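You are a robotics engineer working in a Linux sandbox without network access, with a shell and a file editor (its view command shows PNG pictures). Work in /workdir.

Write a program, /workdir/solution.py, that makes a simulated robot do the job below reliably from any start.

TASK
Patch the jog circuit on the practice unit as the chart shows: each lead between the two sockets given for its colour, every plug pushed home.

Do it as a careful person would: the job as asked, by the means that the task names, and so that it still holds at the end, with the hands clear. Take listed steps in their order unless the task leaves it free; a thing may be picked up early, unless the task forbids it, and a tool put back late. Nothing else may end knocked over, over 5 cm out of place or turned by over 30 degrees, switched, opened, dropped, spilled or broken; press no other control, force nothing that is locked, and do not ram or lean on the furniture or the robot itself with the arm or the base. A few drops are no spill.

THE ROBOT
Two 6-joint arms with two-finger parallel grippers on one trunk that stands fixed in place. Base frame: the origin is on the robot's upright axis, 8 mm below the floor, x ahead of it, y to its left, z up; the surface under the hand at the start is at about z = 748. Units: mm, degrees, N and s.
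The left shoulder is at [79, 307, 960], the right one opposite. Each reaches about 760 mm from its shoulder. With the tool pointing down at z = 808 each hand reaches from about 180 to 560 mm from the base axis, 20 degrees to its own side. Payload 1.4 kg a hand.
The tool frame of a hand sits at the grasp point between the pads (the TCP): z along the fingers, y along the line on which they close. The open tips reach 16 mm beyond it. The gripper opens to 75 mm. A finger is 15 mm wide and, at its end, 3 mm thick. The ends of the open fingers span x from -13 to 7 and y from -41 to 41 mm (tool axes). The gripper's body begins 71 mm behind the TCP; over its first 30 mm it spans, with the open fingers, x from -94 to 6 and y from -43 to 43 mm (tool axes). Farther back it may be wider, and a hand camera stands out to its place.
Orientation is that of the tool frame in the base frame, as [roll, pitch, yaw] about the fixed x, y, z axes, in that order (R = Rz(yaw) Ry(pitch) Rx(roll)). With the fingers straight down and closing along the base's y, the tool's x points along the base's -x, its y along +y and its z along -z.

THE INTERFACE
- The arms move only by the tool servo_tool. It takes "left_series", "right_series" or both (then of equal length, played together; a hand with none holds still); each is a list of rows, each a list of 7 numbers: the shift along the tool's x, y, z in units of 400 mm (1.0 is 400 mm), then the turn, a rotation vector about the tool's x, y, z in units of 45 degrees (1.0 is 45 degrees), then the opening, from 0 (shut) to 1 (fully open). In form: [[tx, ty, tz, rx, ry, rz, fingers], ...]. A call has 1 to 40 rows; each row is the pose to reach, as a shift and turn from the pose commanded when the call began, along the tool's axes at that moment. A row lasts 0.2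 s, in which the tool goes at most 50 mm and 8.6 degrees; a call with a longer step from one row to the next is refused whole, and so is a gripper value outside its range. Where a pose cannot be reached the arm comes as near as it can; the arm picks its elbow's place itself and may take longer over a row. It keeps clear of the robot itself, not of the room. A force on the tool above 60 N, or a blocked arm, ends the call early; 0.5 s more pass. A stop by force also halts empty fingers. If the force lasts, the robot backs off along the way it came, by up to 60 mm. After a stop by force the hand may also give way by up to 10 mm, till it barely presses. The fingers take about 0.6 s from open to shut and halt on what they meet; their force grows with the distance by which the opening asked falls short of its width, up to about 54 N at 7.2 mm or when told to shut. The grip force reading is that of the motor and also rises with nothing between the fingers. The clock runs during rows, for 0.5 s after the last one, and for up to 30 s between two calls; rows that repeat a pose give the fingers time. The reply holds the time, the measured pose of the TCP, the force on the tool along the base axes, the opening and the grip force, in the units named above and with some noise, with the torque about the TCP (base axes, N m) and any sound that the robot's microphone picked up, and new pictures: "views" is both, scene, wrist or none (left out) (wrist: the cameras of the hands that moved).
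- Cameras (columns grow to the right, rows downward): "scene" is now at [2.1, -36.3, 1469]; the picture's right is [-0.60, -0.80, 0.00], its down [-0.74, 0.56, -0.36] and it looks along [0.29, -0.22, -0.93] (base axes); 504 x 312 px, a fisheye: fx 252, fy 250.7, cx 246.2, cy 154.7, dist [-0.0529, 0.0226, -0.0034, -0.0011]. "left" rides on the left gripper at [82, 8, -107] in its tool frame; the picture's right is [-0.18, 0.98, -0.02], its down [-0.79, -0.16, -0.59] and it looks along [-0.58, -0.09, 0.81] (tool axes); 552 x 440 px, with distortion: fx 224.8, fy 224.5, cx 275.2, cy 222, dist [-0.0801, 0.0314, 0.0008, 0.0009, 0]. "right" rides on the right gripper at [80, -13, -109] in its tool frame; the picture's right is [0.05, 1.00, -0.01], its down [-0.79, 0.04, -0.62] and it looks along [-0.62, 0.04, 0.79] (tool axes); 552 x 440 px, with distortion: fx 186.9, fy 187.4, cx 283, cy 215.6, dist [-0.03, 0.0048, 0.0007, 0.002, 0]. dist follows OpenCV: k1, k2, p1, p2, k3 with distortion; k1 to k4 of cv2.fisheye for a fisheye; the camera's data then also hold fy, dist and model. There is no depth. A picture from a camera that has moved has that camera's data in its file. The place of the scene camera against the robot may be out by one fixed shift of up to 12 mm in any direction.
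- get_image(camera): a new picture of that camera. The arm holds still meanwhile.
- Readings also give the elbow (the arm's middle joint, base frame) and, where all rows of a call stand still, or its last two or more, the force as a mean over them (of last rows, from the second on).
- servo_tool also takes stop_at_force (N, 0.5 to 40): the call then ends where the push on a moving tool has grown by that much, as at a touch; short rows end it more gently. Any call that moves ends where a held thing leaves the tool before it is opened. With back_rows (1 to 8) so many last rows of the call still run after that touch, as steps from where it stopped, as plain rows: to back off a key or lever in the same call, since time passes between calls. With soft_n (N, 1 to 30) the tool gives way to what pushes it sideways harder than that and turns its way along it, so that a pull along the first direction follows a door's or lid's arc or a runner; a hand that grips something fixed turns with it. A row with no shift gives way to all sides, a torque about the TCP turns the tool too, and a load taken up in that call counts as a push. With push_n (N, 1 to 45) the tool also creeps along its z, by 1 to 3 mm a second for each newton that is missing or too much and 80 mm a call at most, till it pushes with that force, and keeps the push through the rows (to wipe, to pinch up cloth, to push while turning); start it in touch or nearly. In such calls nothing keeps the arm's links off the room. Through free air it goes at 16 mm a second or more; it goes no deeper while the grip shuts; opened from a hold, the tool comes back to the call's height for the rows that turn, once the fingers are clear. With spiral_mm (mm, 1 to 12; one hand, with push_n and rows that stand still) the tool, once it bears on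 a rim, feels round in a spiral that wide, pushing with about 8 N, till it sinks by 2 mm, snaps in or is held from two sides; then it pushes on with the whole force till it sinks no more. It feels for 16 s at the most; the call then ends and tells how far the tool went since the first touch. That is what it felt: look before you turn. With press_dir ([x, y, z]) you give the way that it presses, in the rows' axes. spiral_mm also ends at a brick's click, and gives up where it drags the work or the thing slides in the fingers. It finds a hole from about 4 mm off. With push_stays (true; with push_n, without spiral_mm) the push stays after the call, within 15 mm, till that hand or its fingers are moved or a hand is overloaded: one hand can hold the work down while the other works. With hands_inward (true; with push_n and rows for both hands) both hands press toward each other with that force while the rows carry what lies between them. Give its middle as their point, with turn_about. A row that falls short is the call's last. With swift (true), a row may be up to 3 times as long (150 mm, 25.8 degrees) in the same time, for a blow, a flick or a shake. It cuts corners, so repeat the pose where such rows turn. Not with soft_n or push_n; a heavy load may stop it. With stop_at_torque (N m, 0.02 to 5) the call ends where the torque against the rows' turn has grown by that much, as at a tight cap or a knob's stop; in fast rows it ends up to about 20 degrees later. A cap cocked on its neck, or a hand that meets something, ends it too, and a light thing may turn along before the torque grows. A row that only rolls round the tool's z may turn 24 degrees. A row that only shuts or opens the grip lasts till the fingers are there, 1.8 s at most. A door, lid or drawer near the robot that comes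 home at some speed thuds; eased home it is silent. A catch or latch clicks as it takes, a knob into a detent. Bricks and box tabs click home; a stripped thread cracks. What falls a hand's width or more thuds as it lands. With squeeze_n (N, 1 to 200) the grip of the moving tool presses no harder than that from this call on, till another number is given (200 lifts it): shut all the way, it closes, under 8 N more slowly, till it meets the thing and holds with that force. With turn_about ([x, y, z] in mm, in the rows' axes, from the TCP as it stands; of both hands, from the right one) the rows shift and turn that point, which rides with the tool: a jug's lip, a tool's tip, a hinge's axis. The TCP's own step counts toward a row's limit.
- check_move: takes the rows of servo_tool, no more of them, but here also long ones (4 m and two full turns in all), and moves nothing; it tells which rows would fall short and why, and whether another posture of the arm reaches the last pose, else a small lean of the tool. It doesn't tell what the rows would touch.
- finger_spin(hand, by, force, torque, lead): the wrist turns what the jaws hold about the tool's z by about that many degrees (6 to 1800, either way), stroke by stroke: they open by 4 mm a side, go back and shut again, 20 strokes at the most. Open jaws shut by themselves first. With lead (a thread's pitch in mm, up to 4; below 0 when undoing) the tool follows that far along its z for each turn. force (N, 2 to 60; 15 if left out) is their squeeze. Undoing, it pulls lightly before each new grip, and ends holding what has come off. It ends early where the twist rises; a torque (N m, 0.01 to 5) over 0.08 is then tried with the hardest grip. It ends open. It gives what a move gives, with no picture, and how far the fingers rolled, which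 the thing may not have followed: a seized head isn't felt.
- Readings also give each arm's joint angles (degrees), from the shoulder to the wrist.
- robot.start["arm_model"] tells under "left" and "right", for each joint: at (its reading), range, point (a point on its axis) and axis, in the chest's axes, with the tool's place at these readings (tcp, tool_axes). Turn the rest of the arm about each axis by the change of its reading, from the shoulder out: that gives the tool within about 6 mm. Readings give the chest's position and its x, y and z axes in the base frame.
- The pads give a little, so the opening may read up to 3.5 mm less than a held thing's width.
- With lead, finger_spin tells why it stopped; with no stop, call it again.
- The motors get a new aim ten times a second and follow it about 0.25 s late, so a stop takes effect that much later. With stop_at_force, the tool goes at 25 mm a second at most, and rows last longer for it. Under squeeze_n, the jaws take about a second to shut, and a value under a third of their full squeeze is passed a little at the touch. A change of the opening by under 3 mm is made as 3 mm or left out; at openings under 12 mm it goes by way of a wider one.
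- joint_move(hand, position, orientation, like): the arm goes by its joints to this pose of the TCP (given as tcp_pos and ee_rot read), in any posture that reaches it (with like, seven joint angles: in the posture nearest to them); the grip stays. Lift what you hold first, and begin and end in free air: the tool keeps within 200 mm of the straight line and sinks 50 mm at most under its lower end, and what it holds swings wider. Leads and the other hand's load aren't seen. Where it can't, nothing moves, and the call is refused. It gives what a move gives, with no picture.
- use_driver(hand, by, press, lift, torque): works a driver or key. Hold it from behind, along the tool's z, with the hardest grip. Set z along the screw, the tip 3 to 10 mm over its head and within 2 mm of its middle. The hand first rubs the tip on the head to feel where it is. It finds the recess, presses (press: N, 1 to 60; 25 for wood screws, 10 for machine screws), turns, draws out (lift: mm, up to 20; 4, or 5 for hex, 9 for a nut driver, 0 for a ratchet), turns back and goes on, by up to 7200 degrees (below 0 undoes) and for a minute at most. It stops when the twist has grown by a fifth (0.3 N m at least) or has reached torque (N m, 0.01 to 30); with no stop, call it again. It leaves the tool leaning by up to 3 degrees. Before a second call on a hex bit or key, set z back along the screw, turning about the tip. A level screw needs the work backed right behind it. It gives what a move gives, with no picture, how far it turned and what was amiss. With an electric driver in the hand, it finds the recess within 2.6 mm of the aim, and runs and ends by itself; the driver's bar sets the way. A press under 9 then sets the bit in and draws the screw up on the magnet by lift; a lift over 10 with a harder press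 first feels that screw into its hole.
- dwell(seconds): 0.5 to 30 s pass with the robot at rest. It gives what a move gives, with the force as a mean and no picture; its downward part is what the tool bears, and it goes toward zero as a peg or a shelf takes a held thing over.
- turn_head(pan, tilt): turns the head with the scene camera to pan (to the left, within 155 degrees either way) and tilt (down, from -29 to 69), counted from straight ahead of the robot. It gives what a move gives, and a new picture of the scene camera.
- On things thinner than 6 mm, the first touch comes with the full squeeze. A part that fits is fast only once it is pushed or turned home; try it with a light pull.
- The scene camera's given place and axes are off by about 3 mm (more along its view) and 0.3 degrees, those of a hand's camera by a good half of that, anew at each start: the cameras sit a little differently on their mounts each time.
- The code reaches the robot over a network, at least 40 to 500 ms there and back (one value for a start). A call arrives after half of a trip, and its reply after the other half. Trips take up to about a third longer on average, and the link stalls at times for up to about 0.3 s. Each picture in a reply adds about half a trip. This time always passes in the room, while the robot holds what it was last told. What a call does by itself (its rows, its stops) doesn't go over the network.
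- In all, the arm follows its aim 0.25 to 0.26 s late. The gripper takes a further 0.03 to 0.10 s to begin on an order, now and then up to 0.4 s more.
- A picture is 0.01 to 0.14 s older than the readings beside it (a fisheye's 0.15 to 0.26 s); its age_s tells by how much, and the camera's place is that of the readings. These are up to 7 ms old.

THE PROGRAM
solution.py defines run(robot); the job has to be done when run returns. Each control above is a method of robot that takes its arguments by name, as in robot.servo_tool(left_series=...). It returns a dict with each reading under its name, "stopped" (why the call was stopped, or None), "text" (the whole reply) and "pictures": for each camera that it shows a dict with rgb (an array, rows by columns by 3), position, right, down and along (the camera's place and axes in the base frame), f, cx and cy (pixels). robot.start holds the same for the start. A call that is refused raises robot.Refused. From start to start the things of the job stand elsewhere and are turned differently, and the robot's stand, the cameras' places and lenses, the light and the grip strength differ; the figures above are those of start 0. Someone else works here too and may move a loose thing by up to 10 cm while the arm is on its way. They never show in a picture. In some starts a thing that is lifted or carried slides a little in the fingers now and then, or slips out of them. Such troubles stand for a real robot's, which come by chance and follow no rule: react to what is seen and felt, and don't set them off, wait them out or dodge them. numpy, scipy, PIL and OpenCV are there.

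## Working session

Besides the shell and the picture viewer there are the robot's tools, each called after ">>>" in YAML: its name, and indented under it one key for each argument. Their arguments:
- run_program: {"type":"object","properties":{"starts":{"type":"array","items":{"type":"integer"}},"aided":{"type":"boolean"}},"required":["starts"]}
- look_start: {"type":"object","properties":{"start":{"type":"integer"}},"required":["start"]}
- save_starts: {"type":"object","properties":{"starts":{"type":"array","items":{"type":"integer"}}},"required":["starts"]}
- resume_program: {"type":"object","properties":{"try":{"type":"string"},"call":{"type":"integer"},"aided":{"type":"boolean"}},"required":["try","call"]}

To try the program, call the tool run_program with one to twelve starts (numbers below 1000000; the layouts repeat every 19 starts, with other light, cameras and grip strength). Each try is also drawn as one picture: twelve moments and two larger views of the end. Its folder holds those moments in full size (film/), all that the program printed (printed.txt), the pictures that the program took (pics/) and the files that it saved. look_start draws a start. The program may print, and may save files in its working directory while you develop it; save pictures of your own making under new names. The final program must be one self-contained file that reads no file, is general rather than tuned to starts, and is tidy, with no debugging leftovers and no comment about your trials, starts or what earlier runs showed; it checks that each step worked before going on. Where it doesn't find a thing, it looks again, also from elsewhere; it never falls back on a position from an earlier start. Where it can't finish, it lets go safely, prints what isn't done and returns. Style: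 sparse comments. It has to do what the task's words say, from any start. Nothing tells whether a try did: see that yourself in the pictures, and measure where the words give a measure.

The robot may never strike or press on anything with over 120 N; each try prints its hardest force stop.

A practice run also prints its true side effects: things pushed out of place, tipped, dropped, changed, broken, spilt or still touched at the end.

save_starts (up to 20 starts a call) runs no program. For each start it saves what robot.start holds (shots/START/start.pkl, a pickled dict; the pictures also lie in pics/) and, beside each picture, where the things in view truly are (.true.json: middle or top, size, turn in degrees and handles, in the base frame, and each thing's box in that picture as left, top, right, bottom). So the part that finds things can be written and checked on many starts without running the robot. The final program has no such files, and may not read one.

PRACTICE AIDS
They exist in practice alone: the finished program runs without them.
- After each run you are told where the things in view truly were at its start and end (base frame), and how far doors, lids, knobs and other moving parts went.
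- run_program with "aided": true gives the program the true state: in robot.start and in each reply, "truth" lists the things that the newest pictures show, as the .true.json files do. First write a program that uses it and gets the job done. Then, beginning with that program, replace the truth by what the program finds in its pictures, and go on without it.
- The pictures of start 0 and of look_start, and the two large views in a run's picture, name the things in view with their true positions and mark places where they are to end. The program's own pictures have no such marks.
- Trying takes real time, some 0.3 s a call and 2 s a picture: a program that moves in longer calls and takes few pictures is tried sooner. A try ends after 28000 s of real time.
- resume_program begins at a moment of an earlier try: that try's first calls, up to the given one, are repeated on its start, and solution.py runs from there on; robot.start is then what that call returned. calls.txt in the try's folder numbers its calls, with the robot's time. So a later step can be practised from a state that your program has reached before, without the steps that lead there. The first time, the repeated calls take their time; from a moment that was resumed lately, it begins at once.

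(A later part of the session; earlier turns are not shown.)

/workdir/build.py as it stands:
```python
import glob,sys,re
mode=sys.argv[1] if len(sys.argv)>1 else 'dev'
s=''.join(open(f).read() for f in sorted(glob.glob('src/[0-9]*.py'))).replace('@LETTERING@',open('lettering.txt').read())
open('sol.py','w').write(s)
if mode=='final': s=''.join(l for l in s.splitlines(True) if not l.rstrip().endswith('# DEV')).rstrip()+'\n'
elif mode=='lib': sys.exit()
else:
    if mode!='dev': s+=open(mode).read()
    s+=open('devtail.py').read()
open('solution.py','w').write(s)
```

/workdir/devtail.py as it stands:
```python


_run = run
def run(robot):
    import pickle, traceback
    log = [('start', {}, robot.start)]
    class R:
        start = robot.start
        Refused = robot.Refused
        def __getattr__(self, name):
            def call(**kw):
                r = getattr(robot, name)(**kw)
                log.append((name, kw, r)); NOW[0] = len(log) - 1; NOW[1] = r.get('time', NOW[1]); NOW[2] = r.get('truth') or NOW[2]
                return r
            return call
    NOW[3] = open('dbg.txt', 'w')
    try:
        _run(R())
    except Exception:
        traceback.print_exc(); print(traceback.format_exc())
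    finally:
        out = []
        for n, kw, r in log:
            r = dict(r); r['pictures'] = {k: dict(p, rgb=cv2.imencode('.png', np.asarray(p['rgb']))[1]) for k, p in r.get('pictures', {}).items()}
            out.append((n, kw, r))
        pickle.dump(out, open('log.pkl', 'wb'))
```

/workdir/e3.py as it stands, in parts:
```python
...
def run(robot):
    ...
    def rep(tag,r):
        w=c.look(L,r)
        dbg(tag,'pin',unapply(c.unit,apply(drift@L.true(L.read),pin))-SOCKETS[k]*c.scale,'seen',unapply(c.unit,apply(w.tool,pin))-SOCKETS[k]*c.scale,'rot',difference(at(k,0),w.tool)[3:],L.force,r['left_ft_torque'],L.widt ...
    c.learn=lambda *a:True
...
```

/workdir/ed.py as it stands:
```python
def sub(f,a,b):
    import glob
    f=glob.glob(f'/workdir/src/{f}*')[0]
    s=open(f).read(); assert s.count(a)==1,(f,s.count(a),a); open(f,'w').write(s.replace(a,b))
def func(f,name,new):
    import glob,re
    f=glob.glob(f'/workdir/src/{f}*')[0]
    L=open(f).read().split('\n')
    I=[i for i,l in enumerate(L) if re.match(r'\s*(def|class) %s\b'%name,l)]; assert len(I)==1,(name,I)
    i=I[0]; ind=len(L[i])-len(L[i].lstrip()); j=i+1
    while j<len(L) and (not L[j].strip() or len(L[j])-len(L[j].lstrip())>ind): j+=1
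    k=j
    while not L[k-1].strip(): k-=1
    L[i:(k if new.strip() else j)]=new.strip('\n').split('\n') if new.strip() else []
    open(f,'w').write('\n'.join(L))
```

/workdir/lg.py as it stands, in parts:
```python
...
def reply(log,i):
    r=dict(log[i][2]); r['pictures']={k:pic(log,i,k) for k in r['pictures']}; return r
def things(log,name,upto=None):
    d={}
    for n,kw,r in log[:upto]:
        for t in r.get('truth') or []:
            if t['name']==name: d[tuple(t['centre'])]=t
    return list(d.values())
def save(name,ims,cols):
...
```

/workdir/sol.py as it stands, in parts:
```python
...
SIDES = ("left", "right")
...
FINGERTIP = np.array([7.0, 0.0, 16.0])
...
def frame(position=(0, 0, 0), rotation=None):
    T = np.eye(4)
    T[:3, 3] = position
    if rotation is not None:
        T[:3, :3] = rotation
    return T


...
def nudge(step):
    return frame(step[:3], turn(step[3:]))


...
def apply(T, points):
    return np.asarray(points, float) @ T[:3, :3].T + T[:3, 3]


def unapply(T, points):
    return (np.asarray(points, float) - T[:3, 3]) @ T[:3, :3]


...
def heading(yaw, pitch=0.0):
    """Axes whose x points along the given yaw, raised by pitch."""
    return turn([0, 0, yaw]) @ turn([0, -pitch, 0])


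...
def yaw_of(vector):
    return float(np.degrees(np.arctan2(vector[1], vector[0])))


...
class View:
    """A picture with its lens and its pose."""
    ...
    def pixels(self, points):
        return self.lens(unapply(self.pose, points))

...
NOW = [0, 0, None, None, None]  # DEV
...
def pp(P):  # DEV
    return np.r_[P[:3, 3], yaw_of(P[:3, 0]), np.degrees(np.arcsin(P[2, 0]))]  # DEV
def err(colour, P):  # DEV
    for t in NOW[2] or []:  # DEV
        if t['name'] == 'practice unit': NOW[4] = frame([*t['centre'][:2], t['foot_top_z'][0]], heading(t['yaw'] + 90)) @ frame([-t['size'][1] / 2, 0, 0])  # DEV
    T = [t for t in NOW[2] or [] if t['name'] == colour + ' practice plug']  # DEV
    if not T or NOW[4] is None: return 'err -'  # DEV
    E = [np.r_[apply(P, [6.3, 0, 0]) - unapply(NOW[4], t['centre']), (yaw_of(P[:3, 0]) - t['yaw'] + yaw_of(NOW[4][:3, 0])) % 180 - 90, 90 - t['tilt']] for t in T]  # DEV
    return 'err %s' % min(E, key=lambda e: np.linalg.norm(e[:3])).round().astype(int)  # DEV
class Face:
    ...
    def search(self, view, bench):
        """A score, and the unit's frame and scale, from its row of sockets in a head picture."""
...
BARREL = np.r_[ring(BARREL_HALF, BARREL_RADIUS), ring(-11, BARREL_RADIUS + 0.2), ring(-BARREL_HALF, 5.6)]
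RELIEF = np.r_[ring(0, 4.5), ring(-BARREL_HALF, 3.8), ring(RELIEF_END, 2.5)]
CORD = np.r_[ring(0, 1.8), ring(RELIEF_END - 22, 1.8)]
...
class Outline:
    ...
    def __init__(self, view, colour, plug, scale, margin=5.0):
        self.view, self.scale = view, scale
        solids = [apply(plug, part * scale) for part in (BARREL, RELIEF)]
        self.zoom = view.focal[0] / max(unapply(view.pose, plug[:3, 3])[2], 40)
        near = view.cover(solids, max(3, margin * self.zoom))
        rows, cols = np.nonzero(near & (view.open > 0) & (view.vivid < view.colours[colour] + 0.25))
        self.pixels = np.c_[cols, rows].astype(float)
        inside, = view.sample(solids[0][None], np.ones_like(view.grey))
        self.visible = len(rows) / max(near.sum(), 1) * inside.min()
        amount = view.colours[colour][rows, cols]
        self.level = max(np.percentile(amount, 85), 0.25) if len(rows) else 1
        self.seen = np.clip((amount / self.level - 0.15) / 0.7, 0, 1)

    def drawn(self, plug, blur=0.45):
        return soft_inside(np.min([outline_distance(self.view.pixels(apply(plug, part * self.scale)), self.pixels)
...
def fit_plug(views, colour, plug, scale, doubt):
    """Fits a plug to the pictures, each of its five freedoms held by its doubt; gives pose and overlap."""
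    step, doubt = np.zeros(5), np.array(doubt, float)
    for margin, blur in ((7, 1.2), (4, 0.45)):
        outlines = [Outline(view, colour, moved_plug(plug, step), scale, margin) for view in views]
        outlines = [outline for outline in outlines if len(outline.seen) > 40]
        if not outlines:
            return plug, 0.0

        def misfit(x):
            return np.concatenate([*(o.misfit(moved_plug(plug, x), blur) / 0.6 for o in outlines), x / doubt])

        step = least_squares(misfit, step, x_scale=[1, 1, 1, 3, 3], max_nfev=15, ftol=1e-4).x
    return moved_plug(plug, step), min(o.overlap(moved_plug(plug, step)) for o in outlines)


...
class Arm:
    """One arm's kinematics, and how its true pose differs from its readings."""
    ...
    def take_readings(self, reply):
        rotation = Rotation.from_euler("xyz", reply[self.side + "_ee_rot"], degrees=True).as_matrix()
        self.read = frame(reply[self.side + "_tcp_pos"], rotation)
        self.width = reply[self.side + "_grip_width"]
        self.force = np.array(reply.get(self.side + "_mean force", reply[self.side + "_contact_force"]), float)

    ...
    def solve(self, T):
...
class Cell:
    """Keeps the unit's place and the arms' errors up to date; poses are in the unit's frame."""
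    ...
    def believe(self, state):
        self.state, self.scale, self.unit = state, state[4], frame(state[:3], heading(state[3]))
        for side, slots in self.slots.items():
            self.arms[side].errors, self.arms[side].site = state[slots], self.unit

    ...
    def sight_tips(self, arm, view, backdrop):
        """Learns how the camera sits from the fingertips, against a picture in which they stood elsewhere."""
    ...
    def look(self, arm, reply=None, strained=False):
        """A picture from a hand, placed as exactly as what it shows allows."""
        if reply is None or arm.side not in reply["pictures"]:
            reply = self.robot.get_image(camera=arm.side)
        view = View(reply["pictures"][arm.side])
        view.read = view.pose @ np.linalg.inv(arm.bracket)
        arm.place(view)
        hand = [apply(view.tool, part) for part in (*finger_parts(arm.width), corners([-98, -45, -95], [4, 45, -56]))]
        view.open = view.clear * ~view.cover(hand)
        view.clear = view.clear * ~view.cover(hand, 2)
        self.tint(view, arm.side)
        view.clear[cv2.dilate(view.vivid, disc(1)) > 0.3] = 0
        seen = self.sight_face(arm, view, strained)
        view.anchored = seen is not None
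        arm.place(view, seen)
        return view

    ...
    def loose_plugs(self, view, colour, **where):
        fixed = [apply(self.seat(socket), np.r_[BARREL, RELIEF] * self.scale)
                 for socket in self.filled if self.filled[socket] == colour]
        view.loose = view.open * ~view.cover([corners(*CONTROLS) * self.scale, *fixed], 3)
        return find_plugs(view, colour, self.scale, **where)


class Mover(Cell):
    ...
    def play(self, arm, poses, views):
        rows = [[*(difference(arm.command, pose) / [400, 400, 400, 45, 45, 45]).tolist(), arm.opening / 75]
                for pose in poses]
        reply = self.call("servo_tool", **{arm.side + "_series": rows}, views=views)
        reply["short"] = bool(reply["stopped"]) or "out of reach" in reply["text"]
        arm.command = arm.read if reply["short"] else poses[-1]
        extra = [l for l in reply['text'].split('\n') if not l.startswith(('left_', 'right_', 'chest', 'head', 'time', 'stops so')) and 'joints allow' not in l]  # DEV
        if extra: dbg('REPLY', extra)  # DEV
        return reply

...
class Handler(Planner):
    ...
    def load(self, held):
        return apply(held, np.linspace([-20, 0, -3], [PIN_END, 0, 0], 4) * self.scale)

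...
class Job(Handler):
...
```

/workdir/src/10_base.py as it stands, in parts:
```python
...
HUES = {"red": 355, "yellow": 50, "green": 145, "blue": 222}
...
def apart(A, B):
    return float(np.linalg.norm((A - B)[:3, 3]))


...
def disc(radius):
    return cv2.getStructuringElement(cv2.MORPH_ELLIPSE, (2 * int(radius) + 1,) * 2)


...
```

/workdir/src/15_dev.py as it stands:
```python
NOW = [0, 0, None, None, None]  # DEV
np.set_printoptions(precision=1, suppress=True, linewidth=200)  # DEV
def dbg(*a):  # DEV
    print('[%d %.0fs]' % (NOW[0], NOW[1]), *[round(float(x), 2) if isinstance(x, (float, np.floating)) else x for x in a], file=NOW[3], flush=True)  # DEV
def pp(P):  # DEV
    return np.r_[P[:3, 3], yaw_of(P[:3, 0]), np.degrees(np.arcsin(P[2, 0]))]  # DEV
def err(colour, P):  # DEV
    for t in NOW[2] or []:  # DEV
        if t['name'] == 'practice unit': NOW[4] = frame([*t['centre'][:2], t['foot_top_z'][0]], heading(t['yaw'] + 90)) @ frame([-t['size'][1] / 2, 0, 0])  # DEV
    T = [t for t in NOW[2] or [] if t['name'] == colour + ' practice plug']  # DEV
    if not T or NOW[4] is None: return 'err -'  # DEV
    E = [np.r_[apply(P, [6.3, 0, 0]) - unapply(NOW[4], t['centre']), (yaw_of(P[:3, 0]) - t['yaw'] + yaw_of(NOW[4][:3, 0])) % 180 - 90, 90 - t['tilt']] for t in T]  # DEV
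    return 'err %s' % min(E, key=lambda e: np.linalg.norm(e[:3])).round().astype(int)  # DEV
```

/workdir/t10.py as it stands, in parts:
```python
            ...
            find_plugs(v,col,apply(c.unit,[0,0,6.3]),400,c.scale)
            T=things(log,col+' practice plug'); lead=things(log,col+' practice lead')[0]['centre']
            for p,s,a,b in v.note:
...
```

View /workdir/runs/011_start3/film.png

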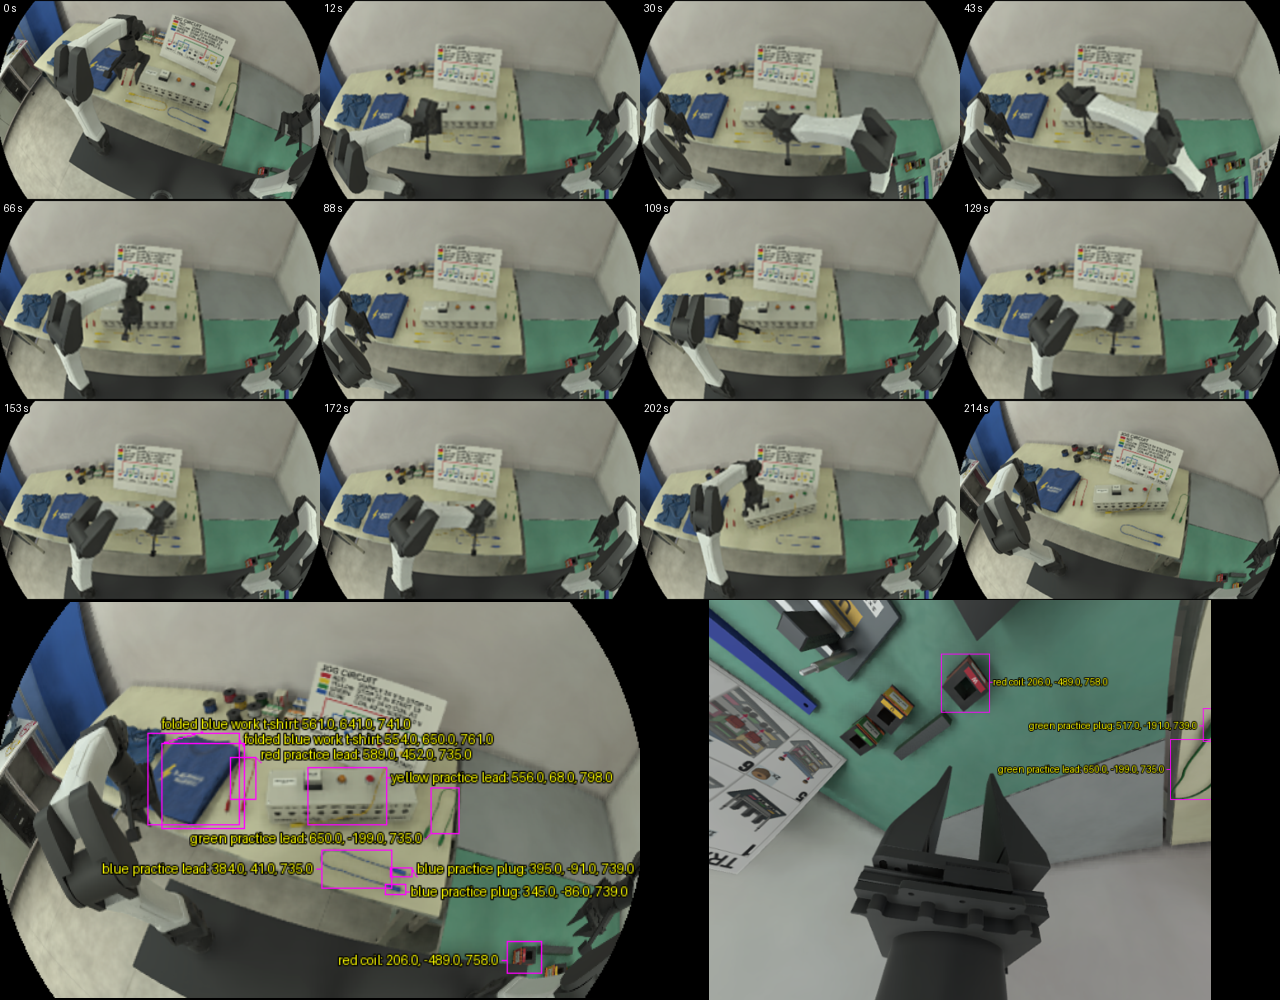

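```bash
cd /workdir && grep -v "face [lr]" runs/011_start3/dbg.txt | cut -c1-150 | tail -n 26; echo; grep -v "face [lr]" runs/011_start0/dbg.txt | cut -c1-150 | sed -n '/PLAN/,$p' | head -42
cat > rp.py <<'E'
"""replay a run's pictures through the Cell"""
from lg import *
import sol,time,sys
from sol import *
sol.dbg=lambda *a:None
class Rob: pass
def replay(run,upto,keep=None):
    log=load(run); rob=Rob(); rob.start=reply(log,0); c=Job(rob); views={}; last=None
    for i in range(1,min(upto+1,len(log))):
        n,kw,_=log[i]; r=reply(log,i)
        if 'scene' in r['pictures'] and n=='get_image' and c.state[0]==0:
            s,f=c.face.search(View(r['pictures']['scene']),742)
            if s>.6: unit,scale=f; c.believe(np.r_[unit[:3,3],yaw_of(unit[:3,0]),scale,c.state[5:]])
        for side in SIDES:
            if side in r['pictures']:
                a=c.arms[side]; w=a.width; a.take_readings(r)
                tips=w>70 and a.width<40 and last is not None and len(kw.get(side+'_series',[]))==2
                v=c.look(a,r,tips or np.linalg.norm(a.force)>8); v.arm=a; v.width=a.width; v.truth=r.get('truth'); v.scale=c.scale
                if tips: c.sight_tips(a,v,last)
                sol.NOW[2]=v.truth; err('red',np.eye(4)); v.unit=sol.NOW[4]
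                last=v
                if keep is None or i in keep: views[i]=v
    return log,c,views
def true_plugs(v,colour):
    out=[]
    for t in v.truth or []:
        if t['name']==colour+' practice plug':
            out.append(np.linalg.inv(v.unit)@frame(t['centre'],heading(t['yaw']+90,90-t['tilt'])))
    return out
def crop(v,P,z=6,r=40,solids=(BARREL,RELIEF),img=None,draw=True):
    u=v.pixels(P[:3,3]).round().astype(int)
    im=v.rgb if img is None else np.dstack([img]*3)
    im=cv2.getRectSubPix(np.clip(im,0,255).astype(np.uint8),(2*r+1,2*r+1),(float(u[0]),float(u[1])))
    im=cv2.resize(im,None,fx=z,fy=z,interpolation=cv2.INTER_CUBIC)
    for s in solids if draw else []:
        q=((v.pixels(apply(P,s*v.scale))-u+r+.5)*z-.5)
        cv2.polylines(im,[cv2.convexHull(q.round().astype(np.int32))],True,(255,0,255),1)
    return im[::-1,::-1]
E
python3 - <<'E'
from rp import *
ims=[]
for run,i in (('11/3',34),('11/3',36),('11/3',39)):
    log,c,V=replay(run,i,[i]); v=V[i]
    P=max(true_plugs(v,'yellow'),key=lambda p:p[2,3])@frame([-6.3,0,0]); print(pp(P),unapply(P,apply(v.tool,FINGERTIP)))
    ims+=[crop(v,P,5,32,draw=False),crop(v,P,5,32,img=v.colours['yellow']*300*(.5+.5*v.open))]
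save('v/m.png',ims[::2]+ims[1::2],3)
E
```

```text
[64 178s] press 13 6.04 [16.  -1.8  6.5] True [-21.1   3.3   5.2] False err [ 8  0 -5  2 -1]
[65 180s] press 20 6.05 [16.1 -1.6  6.6] True [-25.1   0.6   2.2] False err [ 8  1 -5  2 -1]
[66 182s] press 26 6.06 [16.1 -1.5  6.6] True [-27.7  -0.7   0.6] False err [ 8  1 -5  2 -1]
[67 183s] face none [ -76.7 -114.   135.9]
[67 183s] press 31 -96.09 [120.8  -8.7  69.4] False [-1.9 -0.5 -2.7] False err [ 84  -9  -3  21 -27]
[68 187s] press 36 -218.95 [244.4   5.6 108.5] False [-6.4  4.1 -0.2] False err [ 85  25  -5  24 -33]
[69 190s] REPLY ['left hand out of reach, approached as far as the arm can: row 9 (row 9: the arm is stretched; short by 6.0 mm and 0.0 degrees)']
[69 190s] press 41 -310.13 [336.7  19.2 125.8] False [-2.4  1.  -0.8] False err [ 90  48  -4  24 -37]
[71 193s] REPLY ['left hand out of reach, approached as far as the arm can: row 3 (row 3: the arm is stretched; short by 8.0 mm and 0.0 degrees)']
[71 193s] TROUBLE the left hand did not get where it should
[72 198s] face none [-159.2  236.3  268.4]
[72 198s] survey yellow [  8.4  99.7   6.2 111.2   0.1] 0.88 err [ 16 -29  -1  16   0]
[72 198s] PLAN yellow 8 [None, None] None None [  8.4  99.7   6.2 111.2   0.1] False
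[72 198s] TROUBLE no hand can take the yellow plug
[73 202s] face none [-83.9 104.  271. ]
[73 202s] survey yellow [  7.8 101.7   6.2 111.    0. ] 0.93 err [ 15 -27  -1  16   0]
[73 202s] PLAN yellow 8 [None, None] None None [  7.8 101.7   6.2 111.    0. ] False
[73 202s] TROUBLE no hand can take the yellow plug
[74 205s] face none [-84.1 105.4 270.9]
[74 205s] survey yellow [  8.  102.3   6.2 111.2  -0. ] 0.93 err [ 15 -27  -1  16   0]
[74 205s] PLAN yellow 8 [None, None] None None [  8.  102.3   6.2 111.2  -0. ] False
[74 205s] TROUBLE no hand can take the yellow plug
[75 207s] face none [-83.7 105.9 271. ]
[75 207s] survey yellow [  8.2 102.1   6.2 111.2   0. ] 0.92 err [ 16 -27  -1  16   0]
[75 207s] PLAN yellow 8 [None, None] None None [  8.2 102.1   6.2 111.2   0. ] False
[75 207s] TROUBLE no hand can take the yellow plug

[27 99s] PLAN yellow 7 [0, 15] right (31, 0, 0) [-102.   243.1    6.3   82.8    0. ] False
[28 104s] face none [-107.1  105.5  128.3]
[28 104s] near [-103.6  246.6    6.3   83.7   -0.2] err [-1  1  0  1  0] [np.float64(0.94), np.float64(0.93), np.float64(0.72)]
[29 107s] fit [-104.7  240.9   11.    84.6   -7.6] err [-2 -4  4  2  0] 0.8 False
[30 109s] fit [-105.2  240.5   11.    84.7   -7.9] err [-2 -5  4  2  0] 0.74 False
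[32 112s] shut 11.8 [1.6 1.6 0.2] [ 1.1  0.2  0.3 -0.2  0.2  0.1]
[33 114s] in hand [ 0.9 -0.5 -1.3  0.  -1.3  1.1] 0.83 [-104.7  241.8   45.2   85.8   -6.5] err [-1 -3  3  1  0] False tip [-13.5   0.8  -7. ]
[34 117s] in hand [ 2.7 -0.8 -1.9 -0.  -2.5 -0.1] 0.8 [-50.6 -98.9  71.2  -1.    2.4] err [-4 -1  0 -1 -7] True tip [-16.4   0.8  -4.4]
[36 121s] in hand [ 2.6 -0.5 -1.  -0.  -1.4 -0.3] 0.8 [-36.7 -98.8  52.7  -0.    1.5] err [-2 -1  0 -1 -5] True tip [-19.1   0.4  -2.9]
[37 123s] press 6 11.03 [10.4 -0.7  1.3] True [-7.8 -0.7 -1.9] False err [-4 -1  2  0 -2]
[38 125s] REPLY ['heard: snap']
[38 125s] press 13 2.49 [18.7 -0.5  3.9] True [-12.9  -0.7  -3.6] True err [-4 -1  4  0  1]
[41 130s] seated 7 [ 0.9  0.4 -0.   0.   0.2 -0.2] 0.92 True err [-1  0  0  0  0]
[42 134s] survey yellow [-44.4 209.5   6.3  88.4   0. ] 0.92 err [ 2 -2  0 -1  0]
[42 134s] PLAN yellow 8 [12] right (31, -8, 0) [-44.4 209.5   6.3  88.4   0. ] False
[43 139s] near [-45.1 209.9   6.3  89.1  -0.3] err [ 1 -1  0  0  0] [np.float64(0.9)]
[44 141s] fit [-45.2 215.2   2.9  88.9  -1.9] err [ 1  4 -3  0  0] 0.94 False
[45 143s] fit [-46.  209.3   7.8  89.   -6.2] err [ 0 -2  1  0  0] 0.79 False
[47 146s] shut 11.8 [-0.2 -0.2  1.6] [-0.4  0.1 -0.8  0.1 -0.2  0.3]
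[48 148s] in hand [ 1.1 -0.2 -0.6  0.  -0.9  0.2] 0.85 [-51.  209.3  40.8  89.2  -5.3] err [-1 -1  1 -1  0] False tip [-12.7   0.3  -4.8]
[49 153s] in hand [ 2.3 -0.6 -1.5 -0.  -0.9 -0.9] 0.76 [ -50.  -139.    74.1   -1.1    0.7] err [-1  0 -1 -6 -5] True tip [-15.    0.4  -3.1]
[52 158s] in hand [ 1.7 -0.5 -0.8 -0.  -1.6 -1.5] 0.77 [ -37.3 -138.5   53.1   -0.5    1.6] err [ 1  0 -2 -6 -5] True tip [-16.8   0.1  -1.8]
[53 160s] press 6 13.65 [7.6 0.8 2.2] True [-13.4  -0.2   2.5] False err [-1 -1 -2 -8 -7]
[54 163s] press 13 13.64 [7.7 0.8 2.5] True [-13.7   0.8   0.6] False err [-1 -1 -2 -8 -7]
[56 166s] in hand [ 1.9 -0.5 -0.4 -0.  -2.7 -1.5] 0.75 [ -44.3 -139.    55.4   -0.2    2.5] err [ 1  0 -1 -8 -7] True tip [-17.    0.1  -1.9]
[58 169s] in hand [ 1.3 -0.3 -0.9 -0.  -0.7 -1.5] 0.76 [ -37.7 -137.6   50.6   -0.2    1. ] err [ 2  0 -2 -6 -5] True tip [-18.3  -0.2  -0.8]
[59 171s] press 6 11.7 [ 9.5 -0.6  2.1] True [-9.1  0.8  1.7] False err [ 1  0 -1 -6 -5]
[60 174s] press 13 11.84 [ 9.7 -0.5  3.1] True [-18.7   1.    1.5] False err [ 0  0 -2 -5 -3]
[61 176s] press 20 11.82 [ 9.7 -0.7  3. ] True [-21.8  -0.2  -2.7] False err [ 0  0 -2 -5 -4]
[62 178s] REPLY ['stopped in row 4 (right hand): the arm was blocked; the commanded pose is now the measured one']
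[62 178s] press 26 19.9 [2.1 0.3 2.7] True [-1.3  0.7 -0.4] False err [-1 -1 -3 -3 -2]
[63 180s] in hand [ 0.9 -0.3 -1.1 -0.  -0.7 -1.6] 0.77 [ -36.9 -138.3   55.3   -0.7    1.1] err [ 4 -1 -3 -6 -4] True tip [-17.9  -0.2  -0.6]
[64 181s] in hand [ 0.8 -0.1 -0.4 -0.  -0.7 -1.5] 0.78 [ -38.2 -138.8   57.3   -0.3    0.9] err [ 4 -1 -3 -4 -3] True tip [-18.7  -0.4   0.1]
[65 184s] press 6 10.42 [10.6  0.9  4.2] True [-11.8   0.5   2.4] False err [ 3 -1 -3 -5 -4]
[66 186s] press 13 10.42 [10.9  0.7  4.9] True [-17.   -0.1   2.5] False err [ 3 -1 -3 -5 -4]
[67 188s] press 20 10.41 [11.   0.6  5.1] True [-19.    0.3  -3. ] False err [ 3 -1 -2 -4 -3]
[68 190s] REPLY ['stopped in row 4 (right hand): the arm was blocked; the commanded pose is now the measured one']
[68 190s] press 26 19.14 [2.8 1.  4.7] True [-1.5  0.2 -1. ] False err [-2  0 -4 -2  0]
[69 192s] SURPRISE [-4.4  1.6  3.8 -0.1  0.9 -0.6] 73.73 (22, 22, 0.08727197458891345)
[69 192s] in hand [ 0.7 -0.2 -1.2  0.   1.5 -1.6] 0.77 [ -35.6 -138.5   64.8   -0.6   -0.5] err [ 3  0 -3 -5 -3] True tip [-18.6  -0.3   0.1]
[71 196s] in hand [ 0.5 -0.1 -0.2 -0.  -0.2 -1.6] 0.76 [ -39.1 -135.6   53.4   -0.1    0.3] err [ 3  0 -4 -5 -3] True tip [-19.1  -0.4   0.4]
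[72 198s] press 6 9.41 [12.1  1.5  3.9] True [-9.3 -0.3  2.1] False err [ 3  1 -3 -7 -5]
[-54.3 -97.   75.2   0.   -2. ] [-10.4   0.3  -6.8]
[-43.3 -98.9  57.2  -1.   -2. ] [-10.4   0.6  -7.2]
[-31.3 -99.8  61.1  -2.   -1. ] [-10.1  -0.1  -6.6]
```

View /workdir/v/m.png

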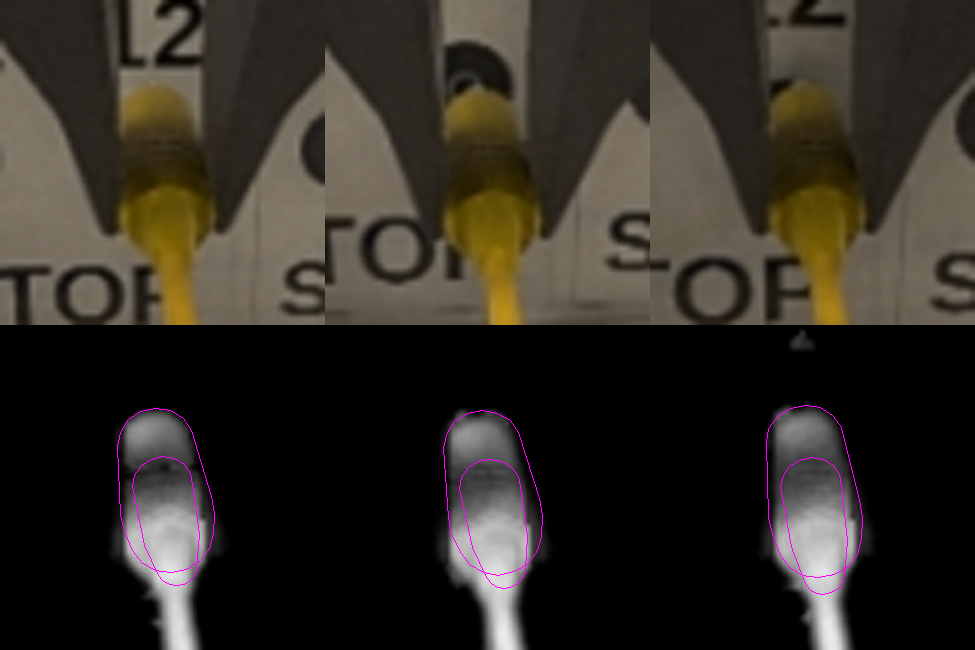

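```bash
cd /workdir && python3 - <<'E'
from rp import *
ims=[]
ids=[33,34,38,48,49,53]
log,c,V=replay('11/0',53,ids)
for i in ids:
    v=V[i]
    P=min(true_plugs(v,'yellow'),key=lambda p:apart(p,v.tool))@frame([-6.8,0,0]); print(i,pp(P),unapply(P,apply(v.tool,FINGERTIP)),[(t['yaw'],t['tilt']) for t in v.truth if t['name']=='yellow practice plug'])
    ims+=[crop(v,P,5,26,draw=False),crop(v,P,5,26,img=v.colours['yellow']*300*(.5+.5*v.open))]
save('v/m.png',ims[::2]+ims[1::2],6)
print([t for t in v.truth if t['name']=='yellow practice plug'][0])
E
```

```text
33 [-104.   244.6   41.    85.     0. ] [-17.1   1.2  -1.1] [(-7.0, 90), (-9.0, 90)]
34 [-46.9 -97.6  71.8  -0.   -7. ] [-19.1  -0.2  -8.1] [(-92.0, 97), (-5.0, 90)]
38 [-16.9 -98.6  53.9   0.    1. ] [-19.8  -0.4  -0.2] [(-92.0, 89), (-2.0, 90)]
48 [-50.1 209.4  39.   90.    0. ] [-13.2   0.7  -1.7] [(-92.0, 90), (-2.0, 90)]
49 [ -49.5 -139.3   75.6    5.    -5. ] [-15.    2.3  -6.1] [(-92.0, 90), (-87.0, 95)]
53 [ -30.5 -138.    58.8    8.    -7. ] [-15.    2.7  -7.6] [(-92.0, 90), (-84.0, 97)]
{'name': 'yellow practice plug', 'centre': [444.0, -239.0, 802.0], 'size': [13.0, 13.0, 49.0], 'yaw': -92.0, 'tilt': 90, 'foot_top_z': [795.0, 808.0]}
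```

View /workdir/v/m.png

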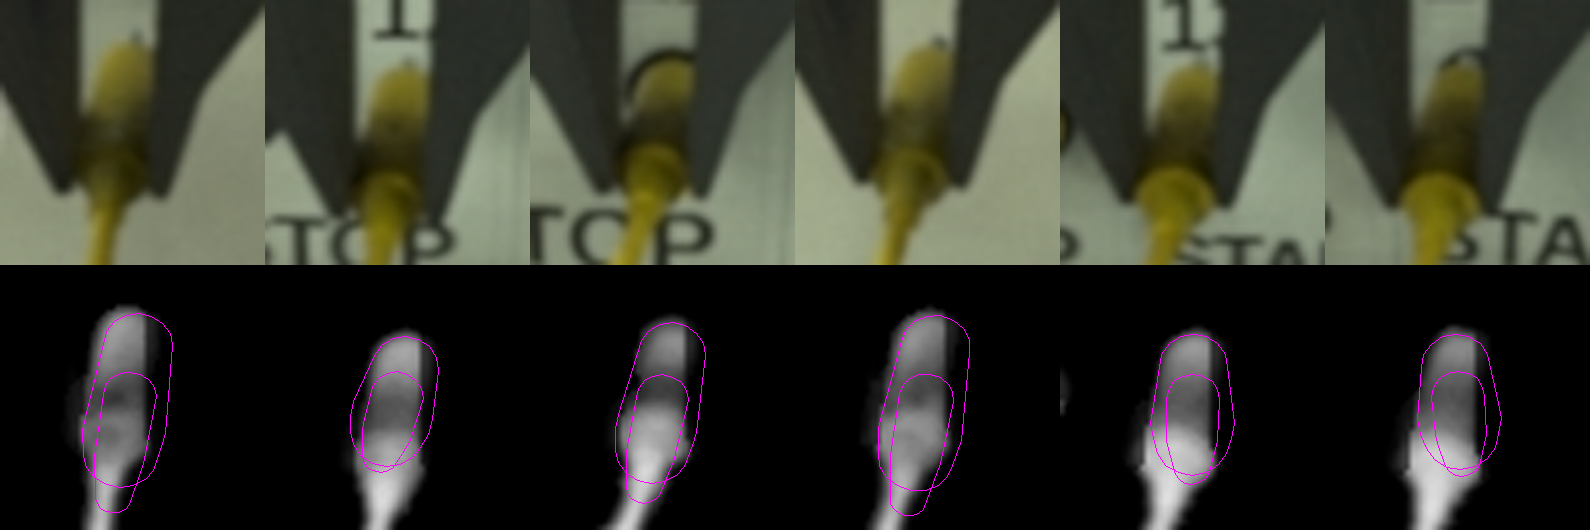

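```bash
cd /workdir && python3 - <<'E'
from lg import *
from sol import *
for run in ('6','7','11/3','11/0'):
    log=load(run); A={s:Arm(s,reply(log,0)) for s in SIDES}; prev=None
    for i,(n,kw,r) in enumerate(log[1:],1):
        if n!='servo_tool': continue
        for s,a in A.items():
            if s+'_series' not in kw: continue
            rows=kw[s+'_series']; base=a.command
            cmd=base@nudge(np.array(rows[-1][:6])*[400,400,400,45,45,45]); a.take_readings(r)
            line='%s %d rows %d lag %.0f mm %s F %s %s'%(run,i,len(rows),apart(cmd,a.read),(a.solve(cmd)-a.solve(a.read)).round().astype(int),a.force.round(),(r['stopped'] or '')[:50])
            if r['stopped'] and 'push_n' not in kw: print(prev); print('  ',line)
            prev=line
            a.command=a.read if r['stopped'] or 'push_n' in kw else cmd
E
```

```text
6 24 rows 5 lag 104 mm [  0   0  -2 -21   5   0] F [-23.   2.  -3.] 
   6 25 rows 5 lag 127 mm [  0  -1  -2 -26   6   0] F [-35.   5.  -2.] stopped in row 5 (left hand): the arm was blocked;
7 83 rows 4 lag 93 mm [ -1  -1  -2 -19   3   0] F [-28.   3.   3.] 
   7 84 rows 4 lag 116 mm [ -1  -1  -2 -24   4   0] F [-39.   4.   2.] stopped in row 4 (left hand): the arm was blocked;
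11/3 40 rows 5 lag 96 mm [ -1   0  -1 -19  11   0] F [-27.  -3.   2.] 
   11/3 41 rows 4 lag 127 mm [ -1  -1  -2 -24  15   0] F [-29.  -4.   2.] stopped in row 4 (left hand): the arm was blocked;
11/3 48 rows 5 lag 84 mm [ -1   0  -1 -16  10   0] F [-28.  -1.  -1.] 
   11/3 49 rows 4 lag 121 mm [ -1   0  -2 -23  15   1] F [-32.   2.  -1.] stopped in row 4 (left hand): the arm was blocked;
11/3 57 rows 5 lag 81 mm [ -1   0  -1 -15  10   0] F [-34.   6.   1.] 
   11/3 58 rows 4 lag 113 mm [ -2   0  -1 -21  14   1] F [-29.  -0.  -3.] stopped in row 4 (left hand): the arm was blocked;
11/0 61 rows 6 lag 100 mm [  0  -1  -1 -20   1   0] F [-22.  -0.  -3.] 
   11/0 62 rows 5 lag 139 mm [  0  -1  -2 -28   2   0] F [-1.  1. -0.] stopped in row 4 (right hand): the arm was blocked
11/0 67 rows 6 lag 90 mm [  0   0  -2 -18   1   0] F [-19.   0.  -3.] 
   11/0 68 rows 5 lag 131 mm [  0   0  -2 -26   2   0] F [-2.  0. -1.] stopped in row 4 (right hand): the arm was blocked
11/0 74 rows 6 lag 89 mm [  0  -1  -1 -18   1   0] F [-24.  -1.  -2.] 
   11/0 75 rows 5 lag 129 mm [  0  -1  -2 -27   2   0] F [-18.   0.  -5.] stopped in row 5 (right hand): the arm was blocked
11/0 81 rows 6 lag 89 mm [  0   0  -1 -18   0   0] F [-18.   0.  -3.] 
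   11/0 82 rows 5 lag 138 mm [  0  -1  -2 -28   1   0] F [-4.  0.  1.] stopped in row 4 (right hand): the arm was blocked
11/0 93 rows 4 lag 21 mm [ 0 -1  1  5  0  0] F [-3. -1.  1.] 
   11/0 94 rows 4 lag 23 mm [ 0  3 -2  6 -1 -1] F [-1.  0.  2.] stopped in row 3 (right hand): the force on the to
11/0 100 rows 2 lag 16 mm [0 1 0 3 1 0] F [-13.  -2.  22.] 
   11/0 101 rows 4 lag 13 mm [-1 -2 -1  3  0 -1] F [0. 0. 0.] stopped in row 3 (right hand): the held thing left
```

```bash
cd /workdir && sed -i "s/90-t\['tilt'\]/t['tilt']-90/" rp.py && sed -i "s/90 - t\['tilt'\]\]/t['tilt'] - 90]/; s/\[6.3, 0, 0\]/[6.7, 0, 0]/" src/15_dev.py && cat > t14.py <<'E'
from rp import *
import pickle,os
if not os.path.exists('views8.pkl'):
    D={}
    for st in (0,1,2,4,5,6,7,8,9,10,16,18):
        log,c,V=replay(f'8/{st}',99); V.pop(6,None)
        T={col:[np.linalg.inv(sol.NOW[4])@frame(t['centre'],heading(t['yaw']+90)) for t in things(log,col+' practice plug')] for col in HUES}
        L={col:unapply(sol.NOW[4],things(log,col+' practice lead')[0]['centre']) for col in HUES}
        for v in V.values(): v.arm=None
        D[st]=(V,T,L)
    pickle.dump(D,open('views8.pkl','wb'))
D=pickle.load(open('views8.pkl','rb'))
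good=[];bad=[];best=[]
class C: filled={}
for st,(V,T,L) in D.items():
    seen={}
    for i,v in V.items():
        for col in HUES:
            v.note=[]; C.scale=v.scale
            Cell.loose_plugs(C,v,col)
            for p,s,a,b,o in v.note:
                d=[np.linalg.norm(apply(p,[6.5,0,0])-t[:3,3]) for t in T[col]]; dist=apart(p,v.pose)
                if d and min(d)<22:
                    good.append((s,o,abs(a-b),(p[:3,3]-L[col])@p[:3,0]>0,dist,-unapply(p,T[col][np.argmin(d)][:3,3])[0]+6.7*v.scale,list(HUES).index(col))); seen[col,np.argmin(d)]=max(seen.get((col,np.argmin(d)),0),o)
                elif o>.62: bad.append('%d/%d %s (%d,%d) d%d s%.2f o%.2f'%(st,i,col[0],*p[:2,3],dist,s,o))
    best.append((len(seen),round(float(min(seen.values())),2)))
g=np.array(good); print(best)
for lo,hi in((0,250),(250,330),(330,420),(420,900)):
    h=g[(g[:,4]>lo)&(g[:,4]<hi)]; print(lo,len(h),'ov',np.percentile(h[:,1],[3,10,50])*100,'dir',h[:,3].mean().round(2),'dx',np.percentile(h[:,5],[10,50,90]))
print('by colour',[np.percentile(g[g[:,6]==k,1],[10,50]).round(2).tolist() for k in range(4)])
print(len(bad),'; '.join(sorted(bad,key=lambda s:s[-4:])[::-1][:16]))
E
python3 build.py lib; python3 t14.py; python3 - <<'E'
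from ed import *
sub('25','''        amount = view.colours[colour][rows, cols]
        self.level = max(np.percentile(amount, 85), 0.25) if len(rows) else 1
        self.seen = np.clip((amount / self.level - 0.15) / 0.7, 0, 1)
''','''        amount = view.colours[colour][rows, cols]
        level = max(np.percentile(amount, 85), 0.25) if len(rows) else 1
        level = np.clip(cv2.dilate(view.colours[colour], disc(3))[rows, cols], 0.45 * level, level)
        self.seen = np.clip((amount / level - 0.15) / 0.7, 0, 1)
''')
E
python3 build.py lib; python3 t14.py
```

```text
[(8, 0.75), (8, 0.82), (8, 0.83), (8, 0.73), (8, 0.78), (8, 0.76), (8, 0.75), (8, 0.78), (8, 0.85), (8, 0.69), (8, 0.86), (8, 0.47)]
0 11 ov [39.1 53.2 91.4] dir 1.0 dx [-1.8 -0.8  0.1]
250 119 ov [66.4 77.  90.8] dir 1.0 dx [-4.4 -2.5  0.5]
330 55 ov [54.8 68.4 84.5] dir 1.0 dx [-6.3 -3.  -1.1]
420 42 ov [22.7 44.4 80.9] dir 0.95 dx [-8.3 -1.6  3.5]
by colour [[0.77, 0.87], [0.78, 0.93], [0.62, 0.76], [0.52, 0.91]]
4 10/5 y (-44,266) d323 s1.19 o0.89; 10/5 b (-61,-193) d496 s1.03 o0.75; 10/5 b (-106,-194) d487 s1.05 o0.74; 0/8 b (111,418) d716 s0.63 o0.71
[(8, 0.75), (8, 0.85), (8, 0.85), (8, 0.73), (8, 0.79), (8, 0.77), (8, 0.75), (8, 0.78), (8, 0.87), (8, 0.69), (8, 0.87), (8, 0.47)]
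0 11 ov [40.7 54.2 92.7] dir 1.0 dx [-1.6 -0.7  0.1]
250 120 ov [65.3 77.8 91.3] dir 1.0 dx [-4.4 -2.4  0.3]
330 54 ov [55.1 69.3 85.7] dir 1.0 dx [-6.3 -3.  -1.1]
420 42 ov [22.7 44.7 81.9] dir 0.95 dx [-8.3 -1.7  3. ]
by colour [[0.79, 0.87], [0.78, 0.92], [0.64, 0.77], [0.52, 0.91]]
5 10/5 y (-44,265) d323 s1.19 o0.88; 10/5 b (-61,-193) d496 s1.03 o0.77; 10/5 b (-106,-194) d486 s1.05 o0.76; 1/5 b (-114,415) d346 s0.79 o0.70; 0/8 b (108,413) d711 s0.63 o0.67
```

```bash
cd /workdir && cat > t15.py <<'E'
from rp import *
D=pickle.load(open('views8.pkl','rb'))
class C: filled={}
ims=[]
for st,i,col in ((0,9,'green'),(4,9,'green'),(7,9,'green'),(10,9,'green'),(16,8,'green'),(0,11,'yellow'),(0,9,'blue'),(4,11,'red')):
    V,T,L=D[st]; v=V.get(i) or V[i-1]; C.scale=v.scale
    f=Cell.loose_plugs(C,v,col)
    if not f: continue
    p,o=f[0]; print(st,col,round(o,2),end='; ')
    ims+=[crop(v,p,4,24,draw=False),crop(v,p,4,24,(BARREL,RELIEF,CORD),img=v.colours[col]*300)]
save('v/m.png',ims[::2]+ims[1::2],len(ims)//2)
E
python3 t15.py
```

```text
0 green 0.75; 4 green 0.83; 7 green 0.76; 10 green 0.7; 16 green 0.88; 0 yellow 0.94; 0 blue 0.92; 4 red 0.89; 
```

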